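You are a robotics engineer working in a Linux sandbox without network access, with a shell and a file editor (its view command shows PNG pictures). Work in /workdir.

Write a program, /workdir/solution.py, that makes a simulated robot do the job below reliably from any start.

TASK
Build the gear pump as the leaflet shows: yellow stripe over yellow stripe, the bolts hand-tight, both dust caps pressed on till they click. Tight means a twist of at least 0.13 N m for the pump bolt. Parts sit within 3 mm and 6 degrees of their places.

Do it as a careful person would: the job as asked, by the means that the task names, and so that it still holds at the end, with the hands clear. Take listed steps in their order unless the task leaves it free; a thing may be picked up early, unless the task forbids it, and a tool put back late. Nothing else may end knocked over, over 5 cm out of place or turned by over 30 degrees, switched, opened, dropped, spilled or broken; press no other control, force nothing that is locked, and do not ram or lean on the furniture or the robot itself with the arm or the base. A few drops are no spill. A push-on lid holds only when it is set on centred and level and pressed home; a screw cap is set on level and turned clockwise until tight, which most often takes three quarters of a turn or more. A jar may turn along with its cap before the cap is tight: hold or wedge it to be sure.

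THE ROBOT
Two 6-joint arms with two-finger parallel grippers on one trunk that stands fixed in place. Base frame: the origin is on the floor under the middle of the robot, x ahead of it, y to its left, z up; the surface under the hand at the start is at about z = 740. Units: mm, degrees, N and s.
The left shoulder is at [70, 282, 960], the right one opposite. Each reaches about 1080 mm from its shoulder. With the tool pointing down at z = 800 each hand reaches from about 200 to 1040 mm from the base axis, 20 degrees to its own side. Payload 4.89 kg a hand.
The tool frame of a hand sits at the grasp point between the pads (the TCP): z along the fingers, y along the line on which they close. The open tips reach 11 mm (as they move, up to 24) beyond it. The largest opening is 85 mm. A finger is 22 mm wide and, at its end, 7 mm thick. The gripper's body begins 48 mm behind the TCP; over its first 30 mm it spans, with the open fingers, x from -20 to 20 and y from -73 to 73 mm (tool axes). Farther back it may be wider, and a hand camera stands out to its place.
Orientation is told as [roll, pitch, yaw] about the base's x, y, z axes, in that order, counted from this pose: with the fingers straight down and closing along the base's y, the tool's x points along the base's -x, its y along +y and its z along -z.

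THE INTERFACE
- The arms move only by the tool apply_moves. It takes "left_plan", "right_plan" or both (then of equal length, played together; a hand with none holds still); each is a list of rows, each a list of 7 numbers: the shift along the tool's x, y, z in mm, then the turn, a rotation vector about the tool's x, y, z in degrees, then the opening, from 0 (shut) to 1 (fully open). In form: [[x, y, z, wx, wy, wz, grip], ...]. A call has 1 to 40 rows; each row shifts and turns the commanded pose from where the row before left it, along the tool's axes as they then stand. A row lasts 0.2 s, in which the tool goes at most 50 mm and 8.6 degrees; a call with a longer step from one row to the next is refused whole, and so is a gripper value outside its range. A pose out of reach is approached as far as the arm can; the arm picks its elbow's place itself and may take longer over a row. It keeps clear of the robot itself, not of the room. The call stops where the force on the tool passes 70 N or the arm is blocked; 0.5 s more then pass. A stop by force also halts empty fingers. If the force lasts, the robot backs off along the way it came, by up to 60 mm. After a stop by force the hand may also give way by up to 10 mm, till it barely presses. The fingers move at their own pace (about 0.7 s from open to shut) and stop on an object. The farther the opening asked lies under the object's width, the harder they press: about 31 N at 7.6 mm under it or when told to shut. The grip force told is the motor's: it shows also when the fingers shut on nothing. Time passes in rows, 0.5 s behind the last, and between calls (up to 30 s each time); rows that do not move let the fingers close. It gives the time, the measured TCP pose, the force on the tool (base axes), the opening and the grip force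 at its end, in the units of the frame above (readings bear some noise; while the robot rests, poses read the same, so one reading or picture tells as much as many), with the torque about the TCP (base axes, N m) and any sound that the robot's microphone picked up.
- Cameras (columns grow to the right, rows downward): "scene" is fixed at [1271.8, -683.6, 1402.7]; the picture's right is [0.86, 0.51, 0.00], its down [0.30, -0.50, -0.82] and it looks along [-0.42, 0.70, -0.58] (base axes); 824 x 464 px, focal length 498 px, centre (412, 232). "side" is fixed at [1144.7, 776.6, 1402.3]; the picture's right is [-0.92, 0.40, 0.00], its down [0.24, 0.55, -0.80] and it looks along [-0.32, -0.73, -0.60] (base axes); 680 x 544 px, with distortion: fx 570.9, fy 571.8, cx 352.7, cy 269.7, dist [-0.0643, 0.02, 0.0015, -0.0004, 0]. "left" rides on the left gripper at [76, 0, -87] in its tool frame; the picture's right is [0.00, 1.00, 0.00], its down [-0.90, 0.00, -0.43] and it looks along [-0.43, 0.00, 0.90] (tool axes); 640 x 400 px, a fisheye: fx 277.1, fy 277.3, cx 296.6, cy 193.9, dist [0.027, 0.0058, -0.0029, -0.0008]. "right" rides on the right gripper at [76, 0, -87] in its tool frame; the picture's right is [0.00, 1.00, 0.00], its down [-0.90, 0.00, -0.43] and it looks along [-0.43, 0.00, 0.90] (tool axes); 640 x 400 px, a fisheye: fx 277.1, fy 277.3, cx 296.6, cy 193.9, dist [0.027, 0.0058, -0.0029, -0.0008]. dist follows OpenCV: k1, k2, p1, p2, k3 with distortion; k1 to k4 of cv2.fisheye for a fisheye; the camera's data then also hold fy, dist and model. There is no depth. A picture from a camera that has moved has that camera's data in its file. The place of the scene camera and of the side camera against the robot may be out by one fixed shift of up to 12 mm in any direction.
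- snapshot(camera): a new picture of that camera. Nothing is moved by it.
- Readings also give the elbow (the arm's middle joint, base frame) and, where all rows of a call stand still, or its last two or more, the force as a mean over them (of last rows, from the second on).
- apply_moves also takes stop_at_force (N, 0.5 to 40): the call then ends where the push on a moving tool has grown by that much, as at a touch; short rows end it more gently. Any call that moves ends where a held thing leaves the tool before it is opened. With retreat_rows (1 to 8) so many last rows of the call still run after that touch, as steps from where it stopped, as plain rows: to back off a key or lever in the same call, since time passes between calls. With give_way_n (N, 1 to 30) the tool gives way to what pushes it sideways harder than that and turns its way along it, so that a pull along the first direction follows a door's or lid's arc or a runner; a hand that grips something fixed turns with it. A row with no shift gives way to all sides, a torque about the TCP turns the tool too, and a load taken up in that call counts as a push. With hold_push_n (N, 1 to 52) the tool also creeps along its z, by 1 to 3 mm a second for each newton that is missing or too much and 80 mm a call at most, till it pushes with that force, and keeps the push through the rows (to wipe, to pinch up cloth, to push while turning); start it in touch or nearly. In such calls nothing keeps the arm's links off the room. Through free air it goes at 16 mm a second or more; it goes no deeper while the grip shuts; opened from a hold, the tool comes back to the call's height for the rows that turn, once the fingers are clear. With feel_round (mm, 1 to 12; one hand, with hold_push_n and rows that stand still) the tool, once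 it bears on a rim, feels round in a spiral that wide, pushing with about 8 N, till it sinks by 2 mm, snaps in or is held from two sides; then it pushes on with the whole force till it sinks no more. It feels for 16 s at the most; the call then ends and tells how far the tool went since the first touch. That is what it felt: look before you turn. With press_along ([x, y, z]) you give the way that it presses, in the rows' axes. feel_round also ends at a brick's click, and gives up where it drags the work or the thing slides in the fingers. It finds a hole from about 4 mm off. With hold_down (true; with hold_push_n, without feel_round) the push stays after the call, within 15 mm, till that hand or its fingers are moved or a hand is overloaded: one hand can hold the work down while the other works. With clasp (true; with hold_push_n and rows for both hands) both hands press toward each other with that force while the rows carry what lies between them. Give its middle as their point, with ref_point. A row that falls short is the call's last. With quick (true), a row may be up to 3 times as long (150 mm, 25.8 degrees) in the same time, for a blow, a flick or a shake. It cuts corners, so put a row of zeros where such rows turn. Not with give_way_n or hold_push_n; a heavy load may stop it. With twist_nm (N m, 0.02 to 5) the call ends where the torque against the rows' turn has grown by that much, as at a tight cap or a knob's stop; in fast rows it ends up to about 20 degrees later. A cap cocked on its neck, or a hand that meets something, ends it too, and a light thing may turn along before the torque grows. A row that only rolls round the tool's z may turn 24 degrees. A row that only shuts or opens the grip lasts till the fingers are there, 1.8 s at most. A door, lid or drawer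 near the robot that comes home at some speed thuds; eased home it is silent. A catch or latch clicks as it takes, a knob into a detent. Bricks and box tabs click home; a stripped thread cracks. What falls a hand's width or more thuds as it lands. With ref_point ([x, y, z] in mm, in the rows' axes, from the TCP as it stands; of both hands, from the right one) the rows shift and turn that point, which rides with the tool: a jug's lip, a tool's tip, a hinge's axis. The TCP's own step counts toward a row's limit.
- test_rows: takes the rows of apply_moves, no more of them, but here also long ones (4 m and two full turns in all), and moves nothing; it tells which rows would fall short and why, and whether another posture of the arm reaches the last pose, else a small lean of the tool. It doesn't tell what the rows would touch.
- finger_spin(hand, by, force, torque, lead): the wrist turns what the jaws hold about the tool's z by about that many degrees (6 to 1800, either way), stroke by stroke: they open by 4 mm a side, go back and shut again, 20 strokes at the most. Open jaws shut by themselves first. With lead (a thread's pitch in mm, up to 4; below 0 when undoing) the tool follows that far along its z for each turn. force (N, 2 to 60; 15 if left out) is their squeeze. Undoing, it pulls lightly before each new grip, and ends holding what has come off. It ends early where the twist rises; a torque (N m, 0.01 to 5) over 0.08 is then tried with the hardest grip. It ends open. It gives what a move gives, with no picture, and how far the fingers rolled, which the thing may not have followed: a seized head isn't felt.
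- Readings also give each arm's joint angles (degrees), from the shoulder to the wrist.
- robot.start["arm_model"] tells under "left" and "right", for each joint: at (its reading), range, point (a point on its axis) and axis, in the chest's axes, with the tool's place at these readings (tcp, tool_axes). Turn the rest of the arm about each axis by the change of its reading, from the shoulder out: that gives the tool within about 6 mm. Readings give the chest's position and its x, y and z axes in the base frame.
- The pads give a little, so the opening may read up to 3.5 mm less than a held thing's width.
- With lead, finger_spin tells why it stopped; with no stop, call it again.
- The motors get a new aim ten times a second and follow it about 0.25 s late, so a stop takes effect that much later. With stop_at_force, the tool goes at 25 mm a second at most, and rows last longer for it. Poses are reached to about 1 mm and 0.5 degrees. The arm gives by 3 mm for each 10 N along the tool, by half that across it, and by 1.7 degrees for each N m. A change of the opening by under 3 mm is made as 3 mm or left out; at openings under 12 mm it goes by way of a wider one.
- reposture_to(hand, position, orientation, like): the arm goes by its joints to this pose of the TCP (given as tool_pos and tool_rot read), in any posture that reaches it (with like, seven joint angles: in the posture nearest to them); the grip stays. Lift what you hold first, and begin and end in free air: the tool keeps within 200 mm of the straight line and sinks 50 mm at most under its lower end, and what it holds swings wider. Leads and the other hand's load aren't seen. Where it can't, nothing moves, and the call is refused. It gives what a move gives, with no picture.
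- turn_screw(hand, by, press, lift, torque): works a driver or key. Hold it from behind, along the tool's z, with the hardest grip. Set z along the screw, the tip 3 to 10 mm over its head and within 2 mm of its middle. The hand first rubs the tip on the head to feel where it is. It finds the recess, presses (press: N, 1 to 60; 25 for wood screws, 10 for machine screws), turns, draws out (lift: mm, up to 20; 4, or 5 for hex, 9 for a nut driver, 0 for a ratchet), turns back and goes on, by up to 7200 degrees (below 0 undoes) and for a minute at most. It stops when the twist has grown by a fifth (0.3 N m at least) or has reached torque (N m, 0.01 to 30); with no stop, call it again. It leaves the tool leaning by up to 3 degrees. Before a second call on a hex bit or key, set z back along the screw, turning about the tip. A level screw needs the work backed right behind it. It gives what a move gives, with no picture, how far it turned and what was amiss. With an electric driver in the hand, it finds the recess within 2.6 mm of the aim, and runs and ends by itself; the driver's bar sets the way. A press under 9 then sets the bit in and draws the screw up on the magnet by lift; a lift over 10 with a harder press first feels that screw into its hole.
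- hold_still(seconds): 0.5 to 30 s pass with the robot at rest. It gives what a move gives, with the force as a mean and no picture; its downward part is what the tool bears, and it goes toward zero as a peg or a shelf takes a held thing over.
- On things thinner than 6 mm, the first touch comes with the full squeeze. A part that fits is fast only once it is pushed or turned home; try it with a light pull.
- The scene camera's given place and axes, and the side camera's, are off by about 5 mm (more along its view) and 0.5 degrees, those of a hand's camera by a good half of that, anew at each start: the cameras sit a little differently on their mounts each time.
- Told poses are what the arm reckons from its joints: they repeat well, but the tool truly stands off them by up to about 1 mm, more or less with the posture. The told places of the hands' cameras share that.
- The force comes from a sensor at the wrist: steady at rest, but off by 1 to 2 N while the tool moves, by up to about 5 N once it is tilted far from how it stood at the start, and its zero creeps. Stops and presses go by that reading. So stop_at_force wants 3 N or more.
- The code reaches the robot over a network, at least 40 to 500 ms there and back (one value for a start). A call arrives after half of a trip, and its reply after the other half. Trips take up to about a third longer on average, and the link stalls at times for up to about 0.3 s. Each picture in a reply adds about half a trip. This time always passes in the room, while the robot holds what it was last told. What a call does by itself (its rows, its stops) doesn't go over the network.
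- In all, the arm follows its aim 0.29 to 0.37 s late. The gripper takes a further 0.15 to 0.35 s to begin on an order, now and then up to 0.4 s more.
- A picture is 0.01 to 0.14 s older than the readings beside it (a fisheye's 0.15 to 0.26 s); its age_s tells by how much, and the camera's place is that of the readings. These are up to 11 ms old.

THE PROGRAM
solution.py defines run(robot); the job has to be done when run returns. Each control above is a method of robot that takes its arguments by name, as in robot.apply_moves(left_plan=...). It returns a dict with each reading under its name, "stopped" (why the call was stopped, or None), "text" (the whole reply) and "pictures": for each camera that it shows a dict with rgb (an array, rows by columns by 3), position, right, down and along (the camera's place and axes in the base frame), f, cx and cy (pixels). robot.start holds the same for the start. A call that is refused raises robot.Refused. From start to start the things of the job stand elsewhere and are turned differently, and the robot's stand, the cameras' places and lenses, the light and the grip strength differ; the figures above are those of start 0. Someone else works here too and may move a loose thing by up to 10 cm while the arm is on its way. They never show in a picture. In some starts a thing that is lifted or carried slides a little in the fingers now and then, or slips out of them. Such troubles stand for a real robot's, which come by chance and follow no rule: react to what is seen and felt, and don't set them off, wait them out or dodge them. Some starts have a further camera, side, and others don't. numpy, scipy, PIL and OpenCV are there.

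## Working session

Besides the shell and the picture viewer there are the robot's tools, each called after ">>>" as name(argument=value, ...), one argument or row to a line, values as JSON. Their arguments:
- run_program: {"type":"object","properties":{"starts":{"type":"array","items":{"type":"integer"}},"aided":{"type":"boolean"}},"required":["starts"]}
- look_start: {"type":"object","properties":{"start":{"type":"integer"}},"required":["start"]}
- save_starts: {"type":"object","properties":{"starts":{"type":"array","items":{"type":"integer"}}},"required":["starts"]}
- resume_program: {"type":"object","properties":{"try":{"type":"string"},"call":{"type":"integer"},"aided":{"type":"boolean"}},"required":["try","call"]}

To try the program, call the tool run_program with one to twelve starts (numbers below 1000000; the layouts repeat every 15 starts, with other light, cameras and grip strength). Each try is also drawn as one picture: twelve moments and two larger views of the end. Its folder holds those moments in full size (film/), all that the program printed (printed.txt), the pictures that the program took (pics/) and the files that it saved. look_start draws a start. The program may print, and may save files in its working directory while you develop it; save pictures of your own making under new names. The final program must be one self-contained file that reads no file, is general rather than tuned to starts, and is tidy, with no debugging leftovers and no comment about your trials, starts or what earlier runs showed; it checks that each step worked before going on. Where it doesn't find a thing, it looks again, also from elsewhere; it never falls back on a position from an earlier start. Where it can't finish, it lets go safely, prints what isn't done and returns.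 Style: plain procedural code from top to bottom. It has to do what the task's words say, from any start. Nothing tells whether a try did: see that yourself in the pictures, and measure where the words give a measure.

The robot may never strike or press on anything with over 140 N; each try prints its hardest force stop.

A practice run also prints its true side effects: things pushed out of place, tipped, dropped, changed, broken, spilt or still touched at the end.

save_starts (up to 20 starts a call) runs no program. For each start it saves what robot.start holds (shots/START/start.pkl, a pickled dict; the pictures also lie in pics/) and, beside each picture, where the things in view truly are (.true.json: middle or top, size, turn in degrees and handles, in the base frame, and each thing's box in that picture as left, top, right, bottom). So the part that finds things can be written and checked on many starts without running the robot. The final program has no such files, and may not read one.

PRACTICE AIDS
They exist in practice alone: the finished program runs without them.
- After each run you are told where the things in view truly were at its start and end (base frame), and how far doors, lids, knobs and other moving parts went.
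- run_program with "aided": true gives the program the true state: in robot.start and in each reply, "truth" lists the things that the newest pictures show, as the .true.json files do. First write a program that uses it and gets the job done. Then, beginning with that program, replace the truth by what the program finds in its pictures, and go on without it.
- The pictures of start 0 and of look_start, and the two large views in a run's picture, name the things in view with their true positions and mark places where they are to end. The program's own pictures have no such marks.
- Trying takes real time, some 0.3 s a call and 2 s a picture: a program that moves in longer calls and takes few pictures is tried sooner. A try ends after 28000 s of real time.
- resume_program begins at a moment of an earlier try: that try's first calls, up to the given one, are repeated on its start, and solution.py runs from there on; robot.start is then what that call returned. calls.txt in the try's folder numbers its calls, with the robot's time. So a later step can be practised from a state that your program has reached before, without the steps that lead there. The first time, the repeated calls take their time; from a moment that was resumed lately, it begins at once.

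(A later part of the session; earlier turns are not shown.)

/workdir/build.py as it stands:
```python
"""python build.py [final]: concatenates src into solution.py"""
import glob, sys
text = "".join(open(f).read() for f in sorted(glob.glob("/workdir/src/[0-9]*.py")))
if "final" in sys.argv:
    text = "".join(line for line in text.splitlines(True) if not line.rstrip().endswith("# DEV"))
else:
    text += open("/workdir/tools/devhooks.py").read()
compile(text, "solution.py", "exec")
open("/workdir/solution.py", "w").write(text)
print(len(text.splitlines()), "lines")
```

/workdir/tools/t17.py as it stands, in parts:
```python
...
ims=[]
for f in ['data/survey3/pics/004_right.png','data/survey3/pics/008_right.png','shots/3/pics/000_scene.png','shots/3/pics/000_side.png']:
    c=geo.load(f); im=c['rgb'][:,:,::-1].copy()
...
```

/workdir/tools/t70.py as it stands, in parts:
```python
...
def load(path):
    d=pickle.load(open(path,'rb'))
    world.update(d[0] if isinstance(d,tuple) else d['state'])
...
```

>>> run_program(
  starts=[179,180,181,182,183,184,185,186,187,188,189,190],
)

```text
start 179: the program ran to its end; ended at 1881 s after 665 calls; force stops 0; side effects: none; picture: runs/053_start179/film.png
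truly, at the start (base frame, mm): bronze bushing middle [722.0, 186.0, 750.0], turned 81.0 degrees; bronze bushing middle [940.0, -194.0, 750.0], turned 92.0 degrees; bronze bushing middle [1045.0, -240.0, 750.0], turned 49.0 degrees; bronze bushing middle [871.0, -196.0, 750.0], turned 132.0 degrees; dowel pin middle [750.0, -181.0, 799.0], turned 90.0 degrees; dowel pin middle [750.0, -141.0, 799.0], turned 90.0 degrees; drive gear middle [746.0, -33.0, 790.0], turned 177.0 degrees; idler gear middle [750.0, -231.0, 813.0], turned 90.0 degrees; wear plate middle [838.0, -290.0, 753.0], turned 90.0 degrees; gear housing middle [941.0, 151.0, 751.0], turned -51.0 degrees; pump cover middle [995.0, 290.0, 761.0], turned -68.0 degrees; blue dust cap middle [823.0, 239.0, 749.0], turned 74.0 degrees; red dust cap middle [699.0, 129.0, 749.0], turned -31.0 degrees; pump bolt middle [691.0, 355.0, 747.0], turned -48.0 degrees; pump bolt middle [684.0, 54.0, 747.0], turned -135.0 degrees; pump bolt middle [1007.0, 28.0, 747.0], turned 82.0 degrees
truly, at the end (base frame, mm): bronze bushing middle [860.0, -16.0, 842.0], turned -4.0 degrees; bronze bushing middle [860.0, 15.0, 800.0], turned 105.0 degrees; bronze bushing middle [861.0, 15.0, 842.0], turned 94.0 degrees; bronze bushing middle [860.0, -16.0, 800.0], turned 105.0 degrees; dowel pin middle [860.0, 46.0, 815.0], turned -95.0 degrees; dowel pin middle [860.0, -46.0, 815.0], turned -85.0 degrees; drive gear middle [860.0, -16.0, 804.0], turned 162.0 degrees; idler gear middle [861.0, 15.0, 823.0], turned 73.0 degrees; wear plate middle [860.0, 0.0, 806.0], turned 90.0 degrees; gear housing middle [860.0, -1.0, 821.0], turned -90.0 degrees; pump cover middle [861.0, -1.0, 854.0], turned 90.0 degrees; blue dust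 cap middle [846.0, -1.0, 870.0], turned -83.0 degrees; red dust cap middle [876.0, -1.0, 870.0], turned 104.0 degrees; pump bolt middle [841.0, 42.0, 834.0], turned 156.0 degrees; pump bolt middle [841.0, -42.0, 834.0], turned -147.0 degrees; pump bolt middle [879.0, -42.0, 834.0], turned 153.0 degrees
The pump is built.

start 180: the program ran to its end; ended at 1698 s after 625 calls; force stops 0; side effects: none; picture: runs/053_start180/film.png
truly, at the start (base frame, mm): bronze bushing middle [739.0, -76.0, 750.0], turned -115.0 degrees; bronze bushing middle [863.0, -404.0, 750.0], turned 4.0 degrees; bronze bushing middle [977.0, -185.0, 750.0], turned 53.0 degrees; bronze bushing middle [686.0, -258.0, 750.0], turned 57.0 degrees; dowel pin middle [750.0, -181.0, 799.0], turned 90.0 degrees; dowel pin middle [750.0, -141.0, 799.0], turned 90.0 degrees; drive gear middle [740.0, 52.0, 790.0], turned 132.0 degrees; idler gear middle [750.0, -231.0, 813.0], turned 90.0 degrees; wear plate middle [841.0, -288.0, 753.0], turned 89.0 degrees; gear housing middle [950.0, 172.0, 751.0], turned 123.0 degrees; pump cover middle [940.0, 342.0, 761.0], turned 95.0 degrees; blue dust cap middle [628.0, 307.0, 749.0], turned -109.0 degrees; red dust cap middle [758.0, -11.0, 749.0], turned -148.0 degrees; pump bolt middle [680.0, 207.0, 747.0], turned -177.0 degrees; pump bolt middle [852.0, 314.0, 747.0], turned -1.0 degrees; pump bolt middle [971.0, 54.0, 747.0], turned -9.0 degrees
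truly, at the end (base frame, mm): bronze bushing middle [860.0, -15.0, 800.0], turned -128.0 degrees; bronze bushing middle [860.0, 15.0, 800.0], turned 6.0 degrees; bronze bushing middle [860.0, 16.0, 842.0], turned 80.0 degrees; bronze bushing middle [860.0, -15.0, 842.0], turned 139.0 degrees; dowel pin middle [860.0, 46.0, 815.0], turned -91.0 degrees; dowel pin middle [860.0, -46.0, 815.0], turned -89.0 degrees; drive gear middle [860.0, -15.0, 804.0], turned 124.0 degrees; idler gear middle [860.0, 16.0, 823.0], turned 69.0 degrees; wear plate middle [860.0, -1.0, 806.0], turned 90.0 degrees; gear housing middle [860.0, 0.0, 821.0], turned 90.0 degrees; pump cover middle [860.0, 1.0, 854.0], turned 91.0 degrees; blue dust cap middle [845.0, 1.0, 870.0], turned 56.0 degrees; red dust cap middle [875.0, 1.0, 870.0], turned -42.0 degrees; pump bolt middle [879.0, -42.0, 834.0], turned -88.0 degrees; pump bolt middle [879.0, 42.0, 834.0], turned 60.0 degrees; pump bolt middle [841.0, -42.0, 834.0], turned -147.0 degrees
The pump is built.

start 181: the program ran to its end; ended at 2373 s after 755 calls; force stops 0; side effects: none; picture: runs/053_start181/film.png
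truly, at the start (base frame, mm): bronze bushing middle [714.0, -25.0, 750.0], turned -63.0 degrees; bronze bushing middle [675.0, -264.0, 750.0], turned -144.0 degrees; bronze bushing middle [971.0, -20.0, 750.0], turned 151.0 degrees; bronze bushing middle [669.0, -82.0, 750.0], turned -86.0 degrees; dowel pin middle [750.0, -181.0, 799.0], turned 90.0 degrees; dowel pin middle [750.0, -141.0, 799.0], turned 90.0 degrees; drive gear middle [911.0, -225.0, 790.0], turned -85.0 degrees; idler gear middle [750.0, -231.0, 813.0], turned 90.0 degrees; wear plate middle [838.0, -290.0, 753.0], turned 90.0 degrees; gear housing middle [1087.0, 161.0, 751.0], turned -118.0 degrees; pump cover middle [963.0, 398.0, 761.0], turned 0.0 degrees; blue dust cap middle [702.0, 229.0, 749.0], turned 68.0 degrees; red dust cap middle [678.0, 186.0, 749.0], turned -62.0 degrees; pump bolt middle [794.0, -45.0, 747.0], turned -177.0 degrees; pump bolt middle [995.0, 43.0, 747.0], turned 132.0 degrees; pump bolt middle [647.0, 271.0, 747.0], turned 156.0 degrees
truly, at the end (base frame, mm): bronze bushing middle [860.0, 15.0, 800.0], turned -108.0 degrees; bronze bushing middle [861.0, -15.0, 842.0], turned 126.0 degrees; bronze bushing middle [860.0, -16.0, 800.0], turned -176.0 degrees; bronze bushing middle [861.0, 15.0, 842.0], turned -167.0 degrees; dowel pin middle [860.0, 46.0, 815.0], turned -92.0 degrees; dowel pin middle [860.0, -46.0, 815.0], turned -90.0 degrees; drive gear middle [860.0, -16.0, 804.0], turned -81.0 degrees; idler gear middle [860.0, 15.0, 823.0], turned 65.0 degrees; wear plate middle [860.0, 0.0, 806.0], turned 90.0 degrees; gear housing middle [860.0, 0.0, 821.0], turned 90.0 degrees; pump cover middle [861.0, 0.0, 854.0], turned 90.0 degrees; blue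 dust cap middle [846.0, 0.0, 870.0], turned 83.0 degrees; red dust cap middle [876.0, 0.0, 870.0], turned 20.0 degrees; pump bolt middle [841.0, 42.0, 834.0], turned 92.0 degrees; pump bolt middle [879.0, -42.0, 834.0], turned 86.0 degrees; pump bolt middle [841.0, -42.0, 834.0], turned -151.0 degrees
The pump is built.

start 182: the program ran to its end; ended at 1929 s after 639 calls; force stops 0; side effects: none; picture: runs/053_start182/film.png
truly, at the start (base frame, mm): bronze bushing middle [662.0, -75.0, 750.0], turned 160.0 degrees; bronze bushing middle [952.0, -58.0, 750.0], turned -50.0 degrees; bronze bushing middle [653.0, 231.0, 750.0], turned -148.0 degrees; bronze bushing middle [849.0, 49.0, 750.0], turned -133.0 degrees; dowel pin middle [950.0, 81.0, 799.0], turned -90.0 degrees; dowel pin middle [950.0, 41.0, 799.0], turned -90.0 degrees; drive gear middle [710.0, 338.0, 790.0], turned 172.0 degrees; idler gear middle [950.0, 131.0, 813.0], turned -90.0 degrees; wear plate middle [863.0, 196.0, 753.0], turned -89.0 degrees; gear housing middle [684.0, -245.0, 751.0], turned 122.0 degrees; pump cover middle [1009.0, -454.0, 761.0], turned 117.0 degrees; blue dust cap middle [859.0, -333.0, 749.0], turned -137.0 degrees; red dust cap middle [796.0, -326.0, 749.0], turned 92.0 degrees; pump bolt middle [871.0, -1.0, 747.0], turned 91.0 degrees; pump bolt middle [821.0, -260.0, 747.0], turned -94.0 degrees; pump bolt middle [791.0, -418.0, 747.0], turned 174.0 degrees
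truly, at the end (base frame, mm): bronze bushing middle [841.0, -116.0, 842.0], turned -14.0 degrees; bronze bushing middle [840.0, -86.0, 842.0], turned -77.0 degrees; dowel pin middle [840.0, -146.0, 815.0], turned -61.0 degrees; dowel pin middle [840.0, -54.0, 815.0], turned -54.0 degrees; drive gear middle [840.0, -86.0, 804.0], turned -160.0 degrees; idler gear middle [840.0, -116.0, 823.0], turned -113.0 degrees; wear plate middle [840.0, -101.0, 806.0], turned -90.0 degrees; gear housing middle [840.0, -100.0, 821.0], turned 90.0 degrees; pump cover middle [841.0, -101.0, 854.0], turned -90.0 degrees; blue dust cap middle [856.0, -101.0, 870.0], turned -145.0 degrees; red dust cap middle [826.0, -101.0, 870.0], turned 107.0 degrees; pump bolt middle [859.0, -142.0, 834.0], turned 8.0 degrees; pump bolt middle [821.0, -142.0, 834.0], turned -151.0 degrees; pump bolt middle [821.0, -58.0, 834.0], turned 123.0 degrees; pump bolt middle [859.0, -58.0, 834.0], turned 101.0 degrees
The pump is built.

start 183: the program ran to its end; ended at 1939 s after 726 calls; force stops 0; side effects: none; picture: runs/053_start183/film.png
truly, at the start (base frame, mm): bronze bushing middle [852.0, -271.0, 750.0], turned 69.0 degrees; bronze bushing middle [1103.0, -200.0, 750.0], turned 123.0 degrees; bronze bushing middle [804.0, -29.0, 750.0], turned -103.0 degrees; bronze bushing middle [676.0, -105.0, 750.0], turned 165.0 degrees; dowel pin middle [750.0, -81.0, 799.0], turned 90.0 degrees; dowel pin middle [750.0, -41.0, 799.0], turned 90.0 degrees; drive gear middle [896.0, -51.0, 790.0], turned 72.0 degrees; idler gear middle [750.0, -131.0, 813.0], turned 90.0 degrees; wear plate middle [838.0, -186.0, 753.0], turned 96.0 degrees; gear housing middle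 [1035.0, 166.0, 751.0], turned 63.0 degrees; pump cover middle [970.0, 506.0, 761.0], turned -46.0 degrees; blue dust cap middle [836.0, 273.0, 749.0], turned 51.0 degrees; red dust cap middle [720.0, 290.0, 749.0], turned 103.0 degrees; pump bolt middle [750.0, 123.0, 747.0], turned -165.0 degrees; pump bolt middle [769.0, 208.0, 747.0], turned 71.0 degrees; pump bolt middle [724.0, 30.0, 747.0], turned -93.0 degrees
truly, at the end (base frame, mm): bronze bushing middle [860.0, 115.0, 800.0], turned 54.0 degrees; bronze bushing middle [860.0, 116.0, 842.0], turned 78.0 degrees; bronze bushing middle [860.0, 85.0, 842.0], turned 161.0 degrees; bronze bushing middle [860.0, 85.0, 800.0], turned 136.0 degrees; dowel pin middle [860.0, 146.0, 815.0], turned 96.0 degrees; dowel pin middle [860.0, 54.0, 815.0], turned 86.0 degrees; drive gear middle [860.0, 85.0, 804.0], turned 59.0 degrees; idler gear middle [860.0, 116.0, 823.0], turned 99.0 degrees; wear plate middle [860.0, 100.0, 806.0], turned 90.0 degrees; gear housing middle [860.0, 100.0, 821.0], turned 90.0 degrees; pump cover middle [860.0, 101.0, 854.0], turned 90.0 degrees; blue dust cap middle [845.0, 101.0, 870.0], turned 50.0 degrees; red dust cap middle [875.0, 101.0, 870.0], turned 148.0 degrees; pump bolt middle [879.0, 142.0, 834.0], turned 60.0 degrees; pump bolt middle [841.0, 58.0, 834.0], turned 179.0 degrees; pump bolt middle [841.0, 142.0, 834.0], turned 74.0 degrees
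The pump is built.

start 184: the program ran to its end; ended at 1760 s after 638 calls; force stops 0; side effects: none; picture: runs/053_start184/film.png
truly, at the start (base frame, mm): bronze bushing middle [907.0, 105.0, 750.0], turned -91.0 degrees; bronze bushing middle [1033.0, 229.0, 750.0], turned 85.0 degrees; bronze bushing middle [940.0, 360.0, 750.0], turned 32.0 degrees; bronze bushing middle [780.0, 269.0, 750.0], turned -116.0 degrees; dowel pin middle [950.0, 181.0, 799.0], turned -90.0 degrees; dowel pin middle [950.0, 141.0, 799.0], turned -90.0 degrees; drive gear middle [818.0, 156.0, 790.0], turned 70.0 degrees; idler gear middle [950.0, 231.0, 813.0], turned -90.0 degrees; wear plate middle [865.0, 295.0, 753.0], turned -85.0 degrees; gear housing middle [739.0, -197.0, 751.0], turned -31.0 degrees; pump cover middle [1062.0, -323.0, 761.0], turned -90.0 degrees; blue dust cap middle [775.0, -290.0, 749.0], turned -84.0 degrees; red dust cap middle [751.0, -46.0, 749.0], turned 179.0 degrees; pump bolt middle [838.0, -154.0, 747.0], turned 24.0 degrees; pump bolt middle [988.0, 32.0, 747.0], turned 12.0 degrees; pump bolt middle [792.0, -388.0, 747.0], turned -98.0 degrees
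truly, at the end (base frame, mm): bronze bushing middle [840.0, 15.0, 842.0], turned 148.0 degrees; bronze bushing middle [840.0, -15.0, 842.0], turned -15.0 degrees; bronze bushing middle [840.0, -16.0, 800.0], turned 19.0 degrees; bronze bushing middle [840.0, 15.0, 800.0], turned -83.0 degrees; dowel pin middle [840.0, -46.0, 815.0], turned -111.0 degrees; dowel pin middle [840.0, 46.0, 815.0], turned -118.0 degrees; drive gear middle [840.0, 15.0, 804.0], turned 85.0 degrees; idler gear middle [840.0, -15.0, 823.0], turned -109.0 degrees; wear plate middle [840.0, -1.0, 806.0], turned -91.0 degrees; gear housing middle [840.0, 0.0, 821.0], turned -90.0 degrees; pump cover middle [839.0, 0.0, 854.0], turned -90.0 degrees; blue dust cap middle [854.0, 0.0, 870.0], turned -91.0 degrees; red dust cap middle [824.0, 0.0, 870.0], turned -178.0 degrees; pump bolt middle [821.0, 42.0, 834.0], turned 117.0 degrees; pump bolt middle [859.0, 42.0, 834.0], turned 33.0 degrees; pump bolt middle [859.0, -42.0, 834.0], turned -77.0 degrees
The pump is built.

start 185: the program ran to its end; ended at 1914 s after 664 calls; force stops 0; side effects: none; picture: runs/053_start185/film.png
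truly, at the start (base frame, mm): bronze bushing middle [707.0, 182.0, 750.0], turned -150.0 degrees; bronze bushing middle [719.0, 229.0, 750.0], turned 76.0 degrees; bronze bushing middle [1045.0, 178.0, 750.0], turned 108.0 degrees; bronze bushing middle [888.0, 295.0, 750.0], turned 32.0 degrees; dowel pin middle [950.0, 281.0, 799.0], turned -90.0 degrees; dowel pin middle [950.0, 241.0, 799.0], turned -90.0 degrees; drive gear middle [762.0, 292.0, 790.0], turned -165.0 degrees; idler gear middle [950.0, 331.0, 813.0], turned -90.0 degrees; wear plate middle [862.0, 390.0, 753.0], turned -90.0 degrees; gear housing middle [827.0, -92.0, 751.0], turned 36.0 degrees; pump cover middle [1119.0, -302.0, 761.0], turned -157.0 degrees; blue dust cap middle [664.0, -93.0, 749.0], turned -21.0 degrees; red dust cap middle [848.0, -196.0, 749.0], turned -21.0 degrees; pump bolt middle [841.0, 196.0, 752.0], turned 142.0 degrees; pump bolt middle [924.0, 164.0, 747.0], turned 49.0 degrees; pump bolt middle [706.0, -5.0, 748.0], turned 59.0 degrees
truly, at the end (base frame, mm): bronze bushing middle [840.0, 84.0, 800.0], turned -122.0 degrees; bronze bushing middle [840.0, 116.0, 842.0], turned 105.0 degrees; bronze bushing middle [840.0, 115.0, 800.0], turned 84.0 degrees; bronze bushing middle [840.0, 84.0, 842.0], turned -58.0 degrees; dowel pin middle [840.0, 54.0, 815.0], turned -107.0 degrees; dowel pin middle [840.0, 146.0, 815.0], turned -109.0 degrees; drive gear middle [840.0, 115.0, 804.0], turned -145.0 degrees; idler gear middle [840.0, 84.0, 823.0], turned -128.0 degrees; wear plate middle [840.0, 100.0, 806.0], turned -90.0 degrees; gear housing middle [840.0, 100.0, 821.0], turned -90.0 degrees; pump cover middle [840.0, 100.0, 854.0], turned -90.0 degrees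; blue dust cap middle [855.0, 100.0, 870.0], turned 17.0 degrees; red dust cap middle [825.0, 100.0, 870.0], turned -141.0 degrees; pump bolt middle [821.0, 58.0, 834.0], turned 179.0 degrees; pump bolt middle [859.0, 142.0, 834.0], turned -1.0 degrees; pump bolt middle [859.0, 58.0, 834.0], turned -115.0 degrees
The pump is built.

start 186: the program ran to its end; ended at 1770 s after 651 calls; force stops 0; side effects: none; picture: runs/053_start186/film.png
truly, at the start (base frame, mm): bronze bushing middle [612.0, -270.0, 750.0], turned 121.0 degrees; bronze bushing middle [935.0, -238.0, 750.0], turned -169.0 degrees; bronze bushing middle [686.0, -256.0, 750.0], turned -173.0 degrees; bronze bushing middle [742.0, -68.0, 750.0], turned -171.0 degrees; dowel pin middle [750.0, -181.0, 799.0], turned 90.0 degrees; dowel pin middle [750.0, -141.0, 799.0], turned 90.0 degrees; drive gear middle [698.0, -149.0, 790.0], turned 71.0 degrees; idler gear middle [750.0, -231.0, 813.0], turned 90.0 degrees; wear plate middle [838.0, -290.0, 753.0], turned 90.0 degrees; gear housing middle [1053.0, -93.0, 751.0], turned -27.0 degrees; pump cover middle [865.0, 383.0, 761.0], turned 80.0 degrees; blue dust cap middle [732.0, -24.0, 749.0], turned 123.0 degrees; red dust cap middle [716.0, 240.0, 749.0], turned -109.0 degrees; pump bolt middle [940.0, 98.0, 747.0], turned -156.0 degrees; pump bolt middle [686.0, 50.0, 747.0], turned 169.0 degrees; pump bolt middle [1025.0, 253.0, 747.0], turned 53.0 degrees
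truly, at the end (base frame, mm): bronze bushing middle [860.0, -15.0, 800.0], turned 70.0 degrees; bronze bushing middle [860.0, 16.0, 842.0], turned -154.0 degrees; bronze bushing middle [860.0, -15.0, 842.0], turned -90.0 degrees; bronze bushing middle [860.0, 15.0, 800.0], turned 13.0 degrees; dowel pin middle [860.0, 46.0, 815.0], turned 62.0 degrees; dowel pin middle [860.0, -46.0, 815.0], turned -67.0 degrees; drive gear middle [860.0, -15.0, 804.0], turned 13.0 degrees; idler gear middle [860.0, 16.0, 823.0], turned 77.0 degrees; wear plate middle [860.0, 0.0, 806.0], turned 90.0 degrees; gear housing middle [860.0, 0.0, 821.0], turned 89.0 degrees; pump cover middle [860.0, 1.0, 854.0], turned 90.0 degrees; blue dust cap middle [845.0, 1.0, 870.0], turned 147.0 degrees; red dust cap middle [875.0, 1.0, 870.0], turned 27.0 degrees; pump bolt middle [841.0, -42.0, 834.0], turned -156.0 degrees; pump bolt middle [879.0, -42.0, 834.0], turned -96.0 degrees; pump bolt middle [841.0, 42.0, 834.0], turned 153.0 degrees
The pump is built.

start 187: the program ran to its end; ended at 1767 s after 652 calls; force stops 0; side effects: none; picture: runs/053_start187/film.png
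truly, at the start (base frame, mm): bronze bushing middle [659.0, -215.0, 750.0], turned -32.0 degrees; bronze bushing middle [752.0, -165.0, 750.0], turned -18.0 degrees; bronze bushing middle [691.0, -161.0, 750.0], turned 4.0 degrees; bronze bushing middle [863.0, -234.0, 750.0], turned 175.0 degrees; dowel pin middle [750.0, -281.0, 799.0], turned 90.0 degrees; dowel pin middle [750.0, -241.0, 799.0], turned 90.0 degrees; drive gear middle [917.0, -183.0, 790.0], turned 29.0 degrees; idler gear middle [750.0, -331.0, 813.0], turned 90.0 degrees; wear plate middle [839.0, -389.0, 753.0], turned 86.0 degrees; gear housing middle [981.0, 2.0, 751.0], turned 139.0 degrees; pump cover middle [903.0, 193.0, 761.0], turned -59.0 degrees; blue dust cap middle [925.0, 101.0, 749.0], turned -111.0 degrees; red dust cap middle [688.0, 150.0, 749.0], turned -18.0 degrees; pump bolt middle [938.0, -268.0, 747.0], turned -5.0 degrees; pump bolt middle [782.0, -60.0, 747.0], turned 124.0 degrees; pump bolt middle [689.0, -66.0, 747.0], turned 57.0 degrees
truly, at the end (base frame, mm): bronze bushing middle [861.0, -84.0, 842.0], turned -123.0 degrees; bronze bushing middle [860.0, -84.0, 800.0], turned -169.0 degrees; bronze bushing middle [860.0, -115.0, 800.0], turned -47.0 degrees; bronze bushing middle [860.0, -115.0, 842.0], turned 176.0 degrees; dowel pin middle [860.0, -54.0, 815.0], turned -90.0 degrees; dowel pin middle [860.0, -146.0, 815.0], turned 90.0 degrees; drive gear middle [860.0, -115.0, 804.0], turned 44.0 degrees; idler gear middle [861.0, -84.0, 823.0], turned 77.0 degrees; wear plate middle [860.0, -99.0, 806.0], turned 90.0 degrees; gear housing middle [860.0, -99.0, 821.0], turned 90.0 degrees; pump cover middle [860.0, -100.0, 854.0], turned 90.0 degrees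; blue dust cap middle [845.0, -100.0, 870.0], turned -5.0 degrees; red dust cap middle [875.0, -100.0, 870.0], turned -17.0 degrees; pump bolt middle [879.0, -58.0, 834.0], turned 118.0 degrees; pump bolt middle [841.0, -142.0, 834.0], turned -146.0 degrees; pump bolt middle [879.0, -142.0, 834.0], turned -88.0 degrees
The pump is built.

start 188: the program ran to its end; ended at 1929 s after 680 calls; force stops 0; side effects: none; picture: runs/053_start188/film.png
truly, at the start (base frame, mm): bronze bushing middle [791.0, -153.0, 750.0], turned 46.0 degrees; bronze bushing middle [689.0, -204.0, 750.0], turned -35.0 degrees; bronze bushing middle [1005.0, -158.0, 750.0], turned -70.0 degrees; bronze bushing middle [604.0, -339.0, 750.0], turned -23.0 degrees; dowel pin middle [750.0, -281.0, 799.0], turned 90.0 degrees; dowel pin middle [750.0, -241.0, 799.0], turned 90.0 degrees; drive gear middle [894.0, -250.0, 790.0], turned -96.0 degrees; idler gear middle [750.0, -331.0, 813.0], turned 90.0 degrees; wear plate middle [838.0, -390.0, 753.0], turned 90.0 degrees; gear housing middle [1008.0, -71.0, 751.0], turned 153.0 degrees; pump cover middle [806.0, 303.0, 761.0], turned 132.0 degrees; blue dust cap middle [879.0, 49.0, 749.0], turned 152.0 degrees; red dust cap middle [719.0, 215.0, 749.0], turned -154.0 degrees; pump bolt middle [768.0, -102.0, 747.0], turned -95.0 degrees; pump bolt middle [876.0, 104.0, 747.0], turned 60.0 degrees; pump bolt middle [705.0, 30.0, 747.0], turned 152.0 degrees
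truly, at the end (base frame, mm): bronze bushing middle [860.0, -85.0, 842.0], turned 136.0 degrees; bronze bushing middle [860.0, -84.0, 800.0], turned 78.0 degrees; bronze bushing middle [860.0, -115.0, 842.0], turned -11.0 degrees; bronze bushing middle [860.0, -115.0, 800.0], turned -11.0 degrees; dowel pin middle [860.0, -53.0, 815.0], turned -96.0 degrees; dowel pin middle [860.0, -145.0, 815.0], turned 90.0 degrees; drive gear middle [860.0, -115.0, 804.0], turned -88.0 degrees; idler gear middle [860.0, -84.0, 823.0], turned 75.0 degrees; wear plate middle [860.0, -100.0, 806.0], turned 90.0 degrees; gear housing middle [860.0, -99.0, 821.0], turned 90.0 degrees; pump cover middle [860.0, -100.0, 854.0], turned 90.0 degrees; blue dust cap middle [845.0, -100.0, 870.0], turned -87.0 degrees; red dust cap middle [875.0, -100.0, 870.0], turned -124.0 degrees; pump bolt middle [879.0, -58.0, 834.0], turned 94.0 degrees; pump bolt middle [841.0, -58.0, 834.0], turned 101.0 degrees; pump bolt middle [879.0, -142.0, 834.0], turned -88.0 degrees
The pump is built.

start 189: the program ran to its end; ended at 1814 s after 663 calls; force stops 0; side effects: none; picture: runs/053_start189/film.png
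truly, at the start (base frame, mm): bronze bushing middle [844.0, -91.0, 750.0], turned -172.0 degrees; bronze bushing middle [983.0, -18.0, 750.0], turned 48.0 degrees; bronze bushing middle [599.0, -188.0, 750.0], turned -130.0 degrees; bronze bushing middle [908.0, -102.0, 750.0], turned 60.0 degrees; dowel pin middle [750.0, -131.0, 799.0], turned 90.0 degrees; dowel pin middle [750.0, -91.0, 799.0], turned 90.0 degrees; drive gear middle [852.0, -337.0, 790.0], turned 85.0 degrees; idler gear middle [750.0, -181.0, 813.0], turned 90.0 degrees; wear plate middle [836.0, -232.0, 753.0], turned 94.0 degrees; gear housing middle [986.0, 205.0, 751.0], turned 129.0 degrees; pump cover middle [868.0, 247.0, 761.0], turned -80.0 degrees; blue dust cap middle [699.0, 167.0, 749.0], turned 44.0 degrees; red dust cap middle [707.0, 255.0, 749.0], turned 23.0 degrees; pump bolt middle [878.0, 350.0, 747.0], turned 96.0 degrees; pump bolt middle [681.0, 354.0, 747.0], turned 122.0 degrees; pump bolt middle [994.0, 418.0, 747.0], turned 51.0 degrees
truly, at the end (base frame, mm): bronze bushing middle [860.0, 35.0, 842.0], turned 158.0 degrees; bronze bushing middle [860.0, 35.0, 800.0], turned 73.0 degrees; bronze bushing middle [860.0, 66.0, 800.0], turned -164.0 degrees; bronze bushing middle [860.0, 66.0, 842.0], turned 68.0 degrees; dowel pin middle [860.0, 96.0, 815.0], turned 98.0 degrees; dowel pin middle [860.0, 4.0, 815.0], turned 111.0 degrees; drive gear middle [860.0, 35.0, 804.0], turned 95.0 degrees; idler gear middle [860.0, 66.0, 823.0], turned 101.0 degrees; wear plate middle [860.0, 51.0, 806.0], turned 90.0 degrees; gear housing middle [859.0, 50.0, 821.0], turned 90.0 degrees; pump cover middle [860.0, 50.0, 854.0], turned 90.0 degrees; blue dust cap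 middle [845.0, 50.0, 870.0], turned -123.0 degrees; red dust cap middle [875.0, 49.0, 870.0], turned -112.0 degrees; pump bolt middle [879.0, 92.0, 834.0], turned 67.0 degrees; pump bolt middle [841.0, 8.0, 834.0], turned -140.0 degrees; pump bolt middle [879.0, 8.0, 834.0], turned 126.0 degrees
The pump is built.

start 190: the program ran to its end; ended at 1845 s after 669 calls; force stops 0; side effects: none; picture: runs/053_start190/film.png
truly, at the start (base frame, mm): bronze bushing middle [587.0, 274.0, 750.0], turned -6.0 degrees; bronze bushing middle [964.0, 185.0, 750.0], turned 91.0 degrees; bronze bushing middle [844.0, 269.0, 750.0], turned 71.0 degrees; bronze bushing middle [646.0, 171.0, 750.0], turned 153.0 degrees; dowel pin middle [950.0, 281.0, 799.0], turned -90.0 degrees; dowel pin middle [950.0, 241.0, 799.0], turned -90.0 degrees; drive gear middle [744.0, 237.0, 790.0], turned -23.0 degrees; idler gear middle [950.0, 331.0, 813.0], turned -90.0 degrees; wear plate middle [862.0, 390.0, 753.0], turned -90.0 degrees; gear housing middle [651.0, -37.0, 751.0], turned 53.0 degrees; pump cover middle [775.0, -218.0, 761.0], turned -36.0 degrees; blue dust cap middle [982.0, 82.0, 749.0], turned -76.0 degrees; red dust cap middle [802.0, -108.0, 749.0], turned 0.0 degrees; pump bolt middle [1015.0, -122.0, 747.0], turned 96.0 degrees; pump bolt middle [1017.0, -361.0, 747.0], turned -73.0 degrees; pump bolt middle [894.0, -244.0, 747.0], turned 40.0 degrees
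truly, at the end (base frame, mm): bronze bushing middle [840.0, 115.0, 800.0], turned 35.0 degrees; bronze bushing middle [840.0, 84.0, 842.0], turned -51.0 degrees; bronze bushing middle [840.0, 115.0, 842.0], turned 79.0 degrees; dowel pin middle [840.0, 54.0, 815.0], turned -100.0 degrees; dowel pin middle [840.0, 146.0, 815.0], turned -113.0 degrees; drive gear middle [840.0, 115.0, 804.0], turned 0.0 degrees; idler gear middle [840.0, 84.0, 823.0], turned -121.0 degrees; wear plate middle [840.0, 100.0, 806.0], turned -90.0 degrees; gear housing middle [840.0, 100.0, 821.0], turned 90.0 degrees; pump cover middle [840.0, 99.0, 854.0], turned -90.0 degrees; blue dust cap middle [855.0, 99.0, 870.0], turned 7.0 degrees; red dust cap middle [825.0, 99.0, 870.0], turned 120.0 degrees; pump bolt middle [859.0, 142.0, 834.0], turned 55.0 degrees; pump bolt middle [859.0, 58.0, 834.0], turned -117.0 degrees; pump bolt middle [821.0, 142.0, 834.0], turned 118.0 degrees; pump bolt middle [821.0, 58.0, 834.0], turned 179.0 degrees
The pump is built.
```

```bash
cd /workdir && ls runs/053_start179 runs/053_start179/film | head -40 && ls runs/053_start179/pics | tail -6 && cat runs/053_*/printed.txt | sort | uniq -c
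```

```text
runs/053_start179:
calls.txt
film
film.png
pics
printed.txt
solution.py

runs/053_start179/film:
00_0s.png
01_51s.png
02_92s.png
03_153s.png
04_287s.png
05_411s.png
06_638s.png
07_827s.png
08_1065s.png
09_1344s.png
10_1592s.png
11_1881s.png
708_left.json
708_left.png
712_left.json
712_left.png
716_left.json
716_left.png
     12 The pump is built.
```

```bash
cd /workdir && cat > tools/ends.py <<'E'
"""python tools/ends.py RUN: the pump in each try's last scene picture and last hand picture"""
import sys, glob, json, cv2, numpy as np, re
run = sys.argv[1]
tiles = []
for d in sorted(glob.glob('/workdir/runs/%s_*' % run)):
    last = sorted(glob.glob(d + '/film/*.png'))[-1]
    im = cv2.imread(last)
    cam = json.load(open(glob.glob(d + '/pics/000_scene.json')[0]))
    lay = int(re.search(r'start(\d+)', d).group(1)) % 15
    y0 = {3: 100, 7: -100, 8: -100, 9: 50, 2: -100, 5: 100, 10: 100, 13: 100}.get(lay, 0)
    x0 = 840 if lay in (2, 4, 5, 10, 13) else 860
    p = np.array([x0, y0, 830]) - cam['position']
    s = im.shape[1] / cv2.imread(d + '/pics/000_scene.png').shape[1]
    u = s * (cam['cx'] + cam['f'] * (p @ cam['right']) / (p @ cam['along'])); v = s * (cam['cy'] + cam['f'] * (p @ cam['down']) / (p @ cam['along']))
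    r = s * cam['f'] * 105 / (p @ cam['along'])
    M = np.array([[160 / r, 0, 160 - u * 160 / r], [0, 160 / r, 160 - v * 160 / r]])
    t = cv2.warpAffine(im, M, (320, 320), flags=cv2.INTER_CUBIC)
    cv2.putText(t, d.split('start')[-1], (5, 22), 0, 0.7, (255, 255, 255), 2)
    tiles.append(t)
while len(tiles) % 4: tiles.append(0 * tiles[0])
cv2.imwrite('/workdir/view/ends.png', np.vstack([np.hstack(tiles[i:i + 4]) for i in range(0, len(tiles), 4)]))
E
python tools/ends.py 053
```

```text
(no output)
```

View /workdir/view/ends.png

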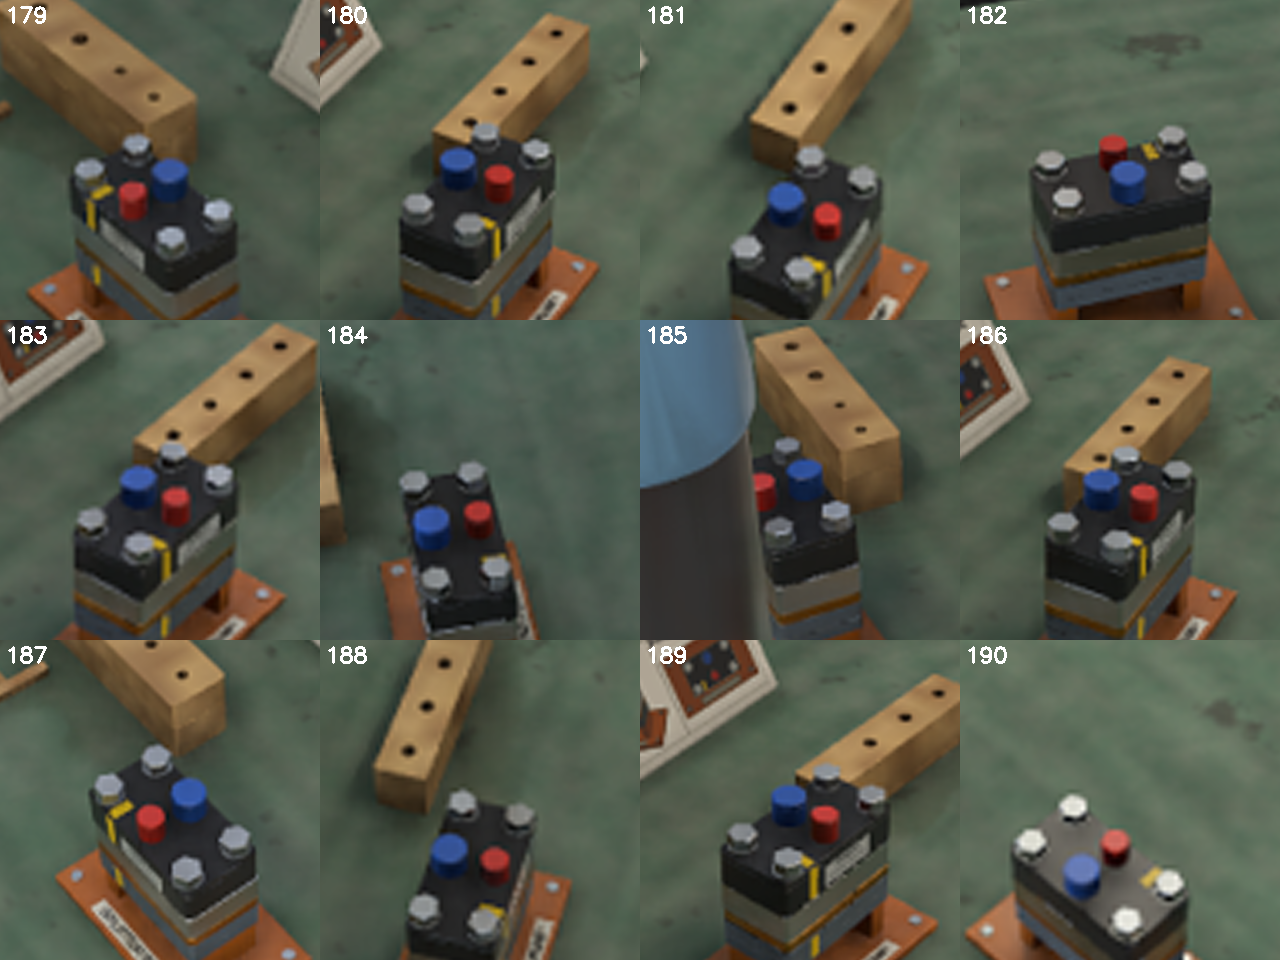

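```bash
cd /workdir && python build.py
```

```text
2528 lines
```

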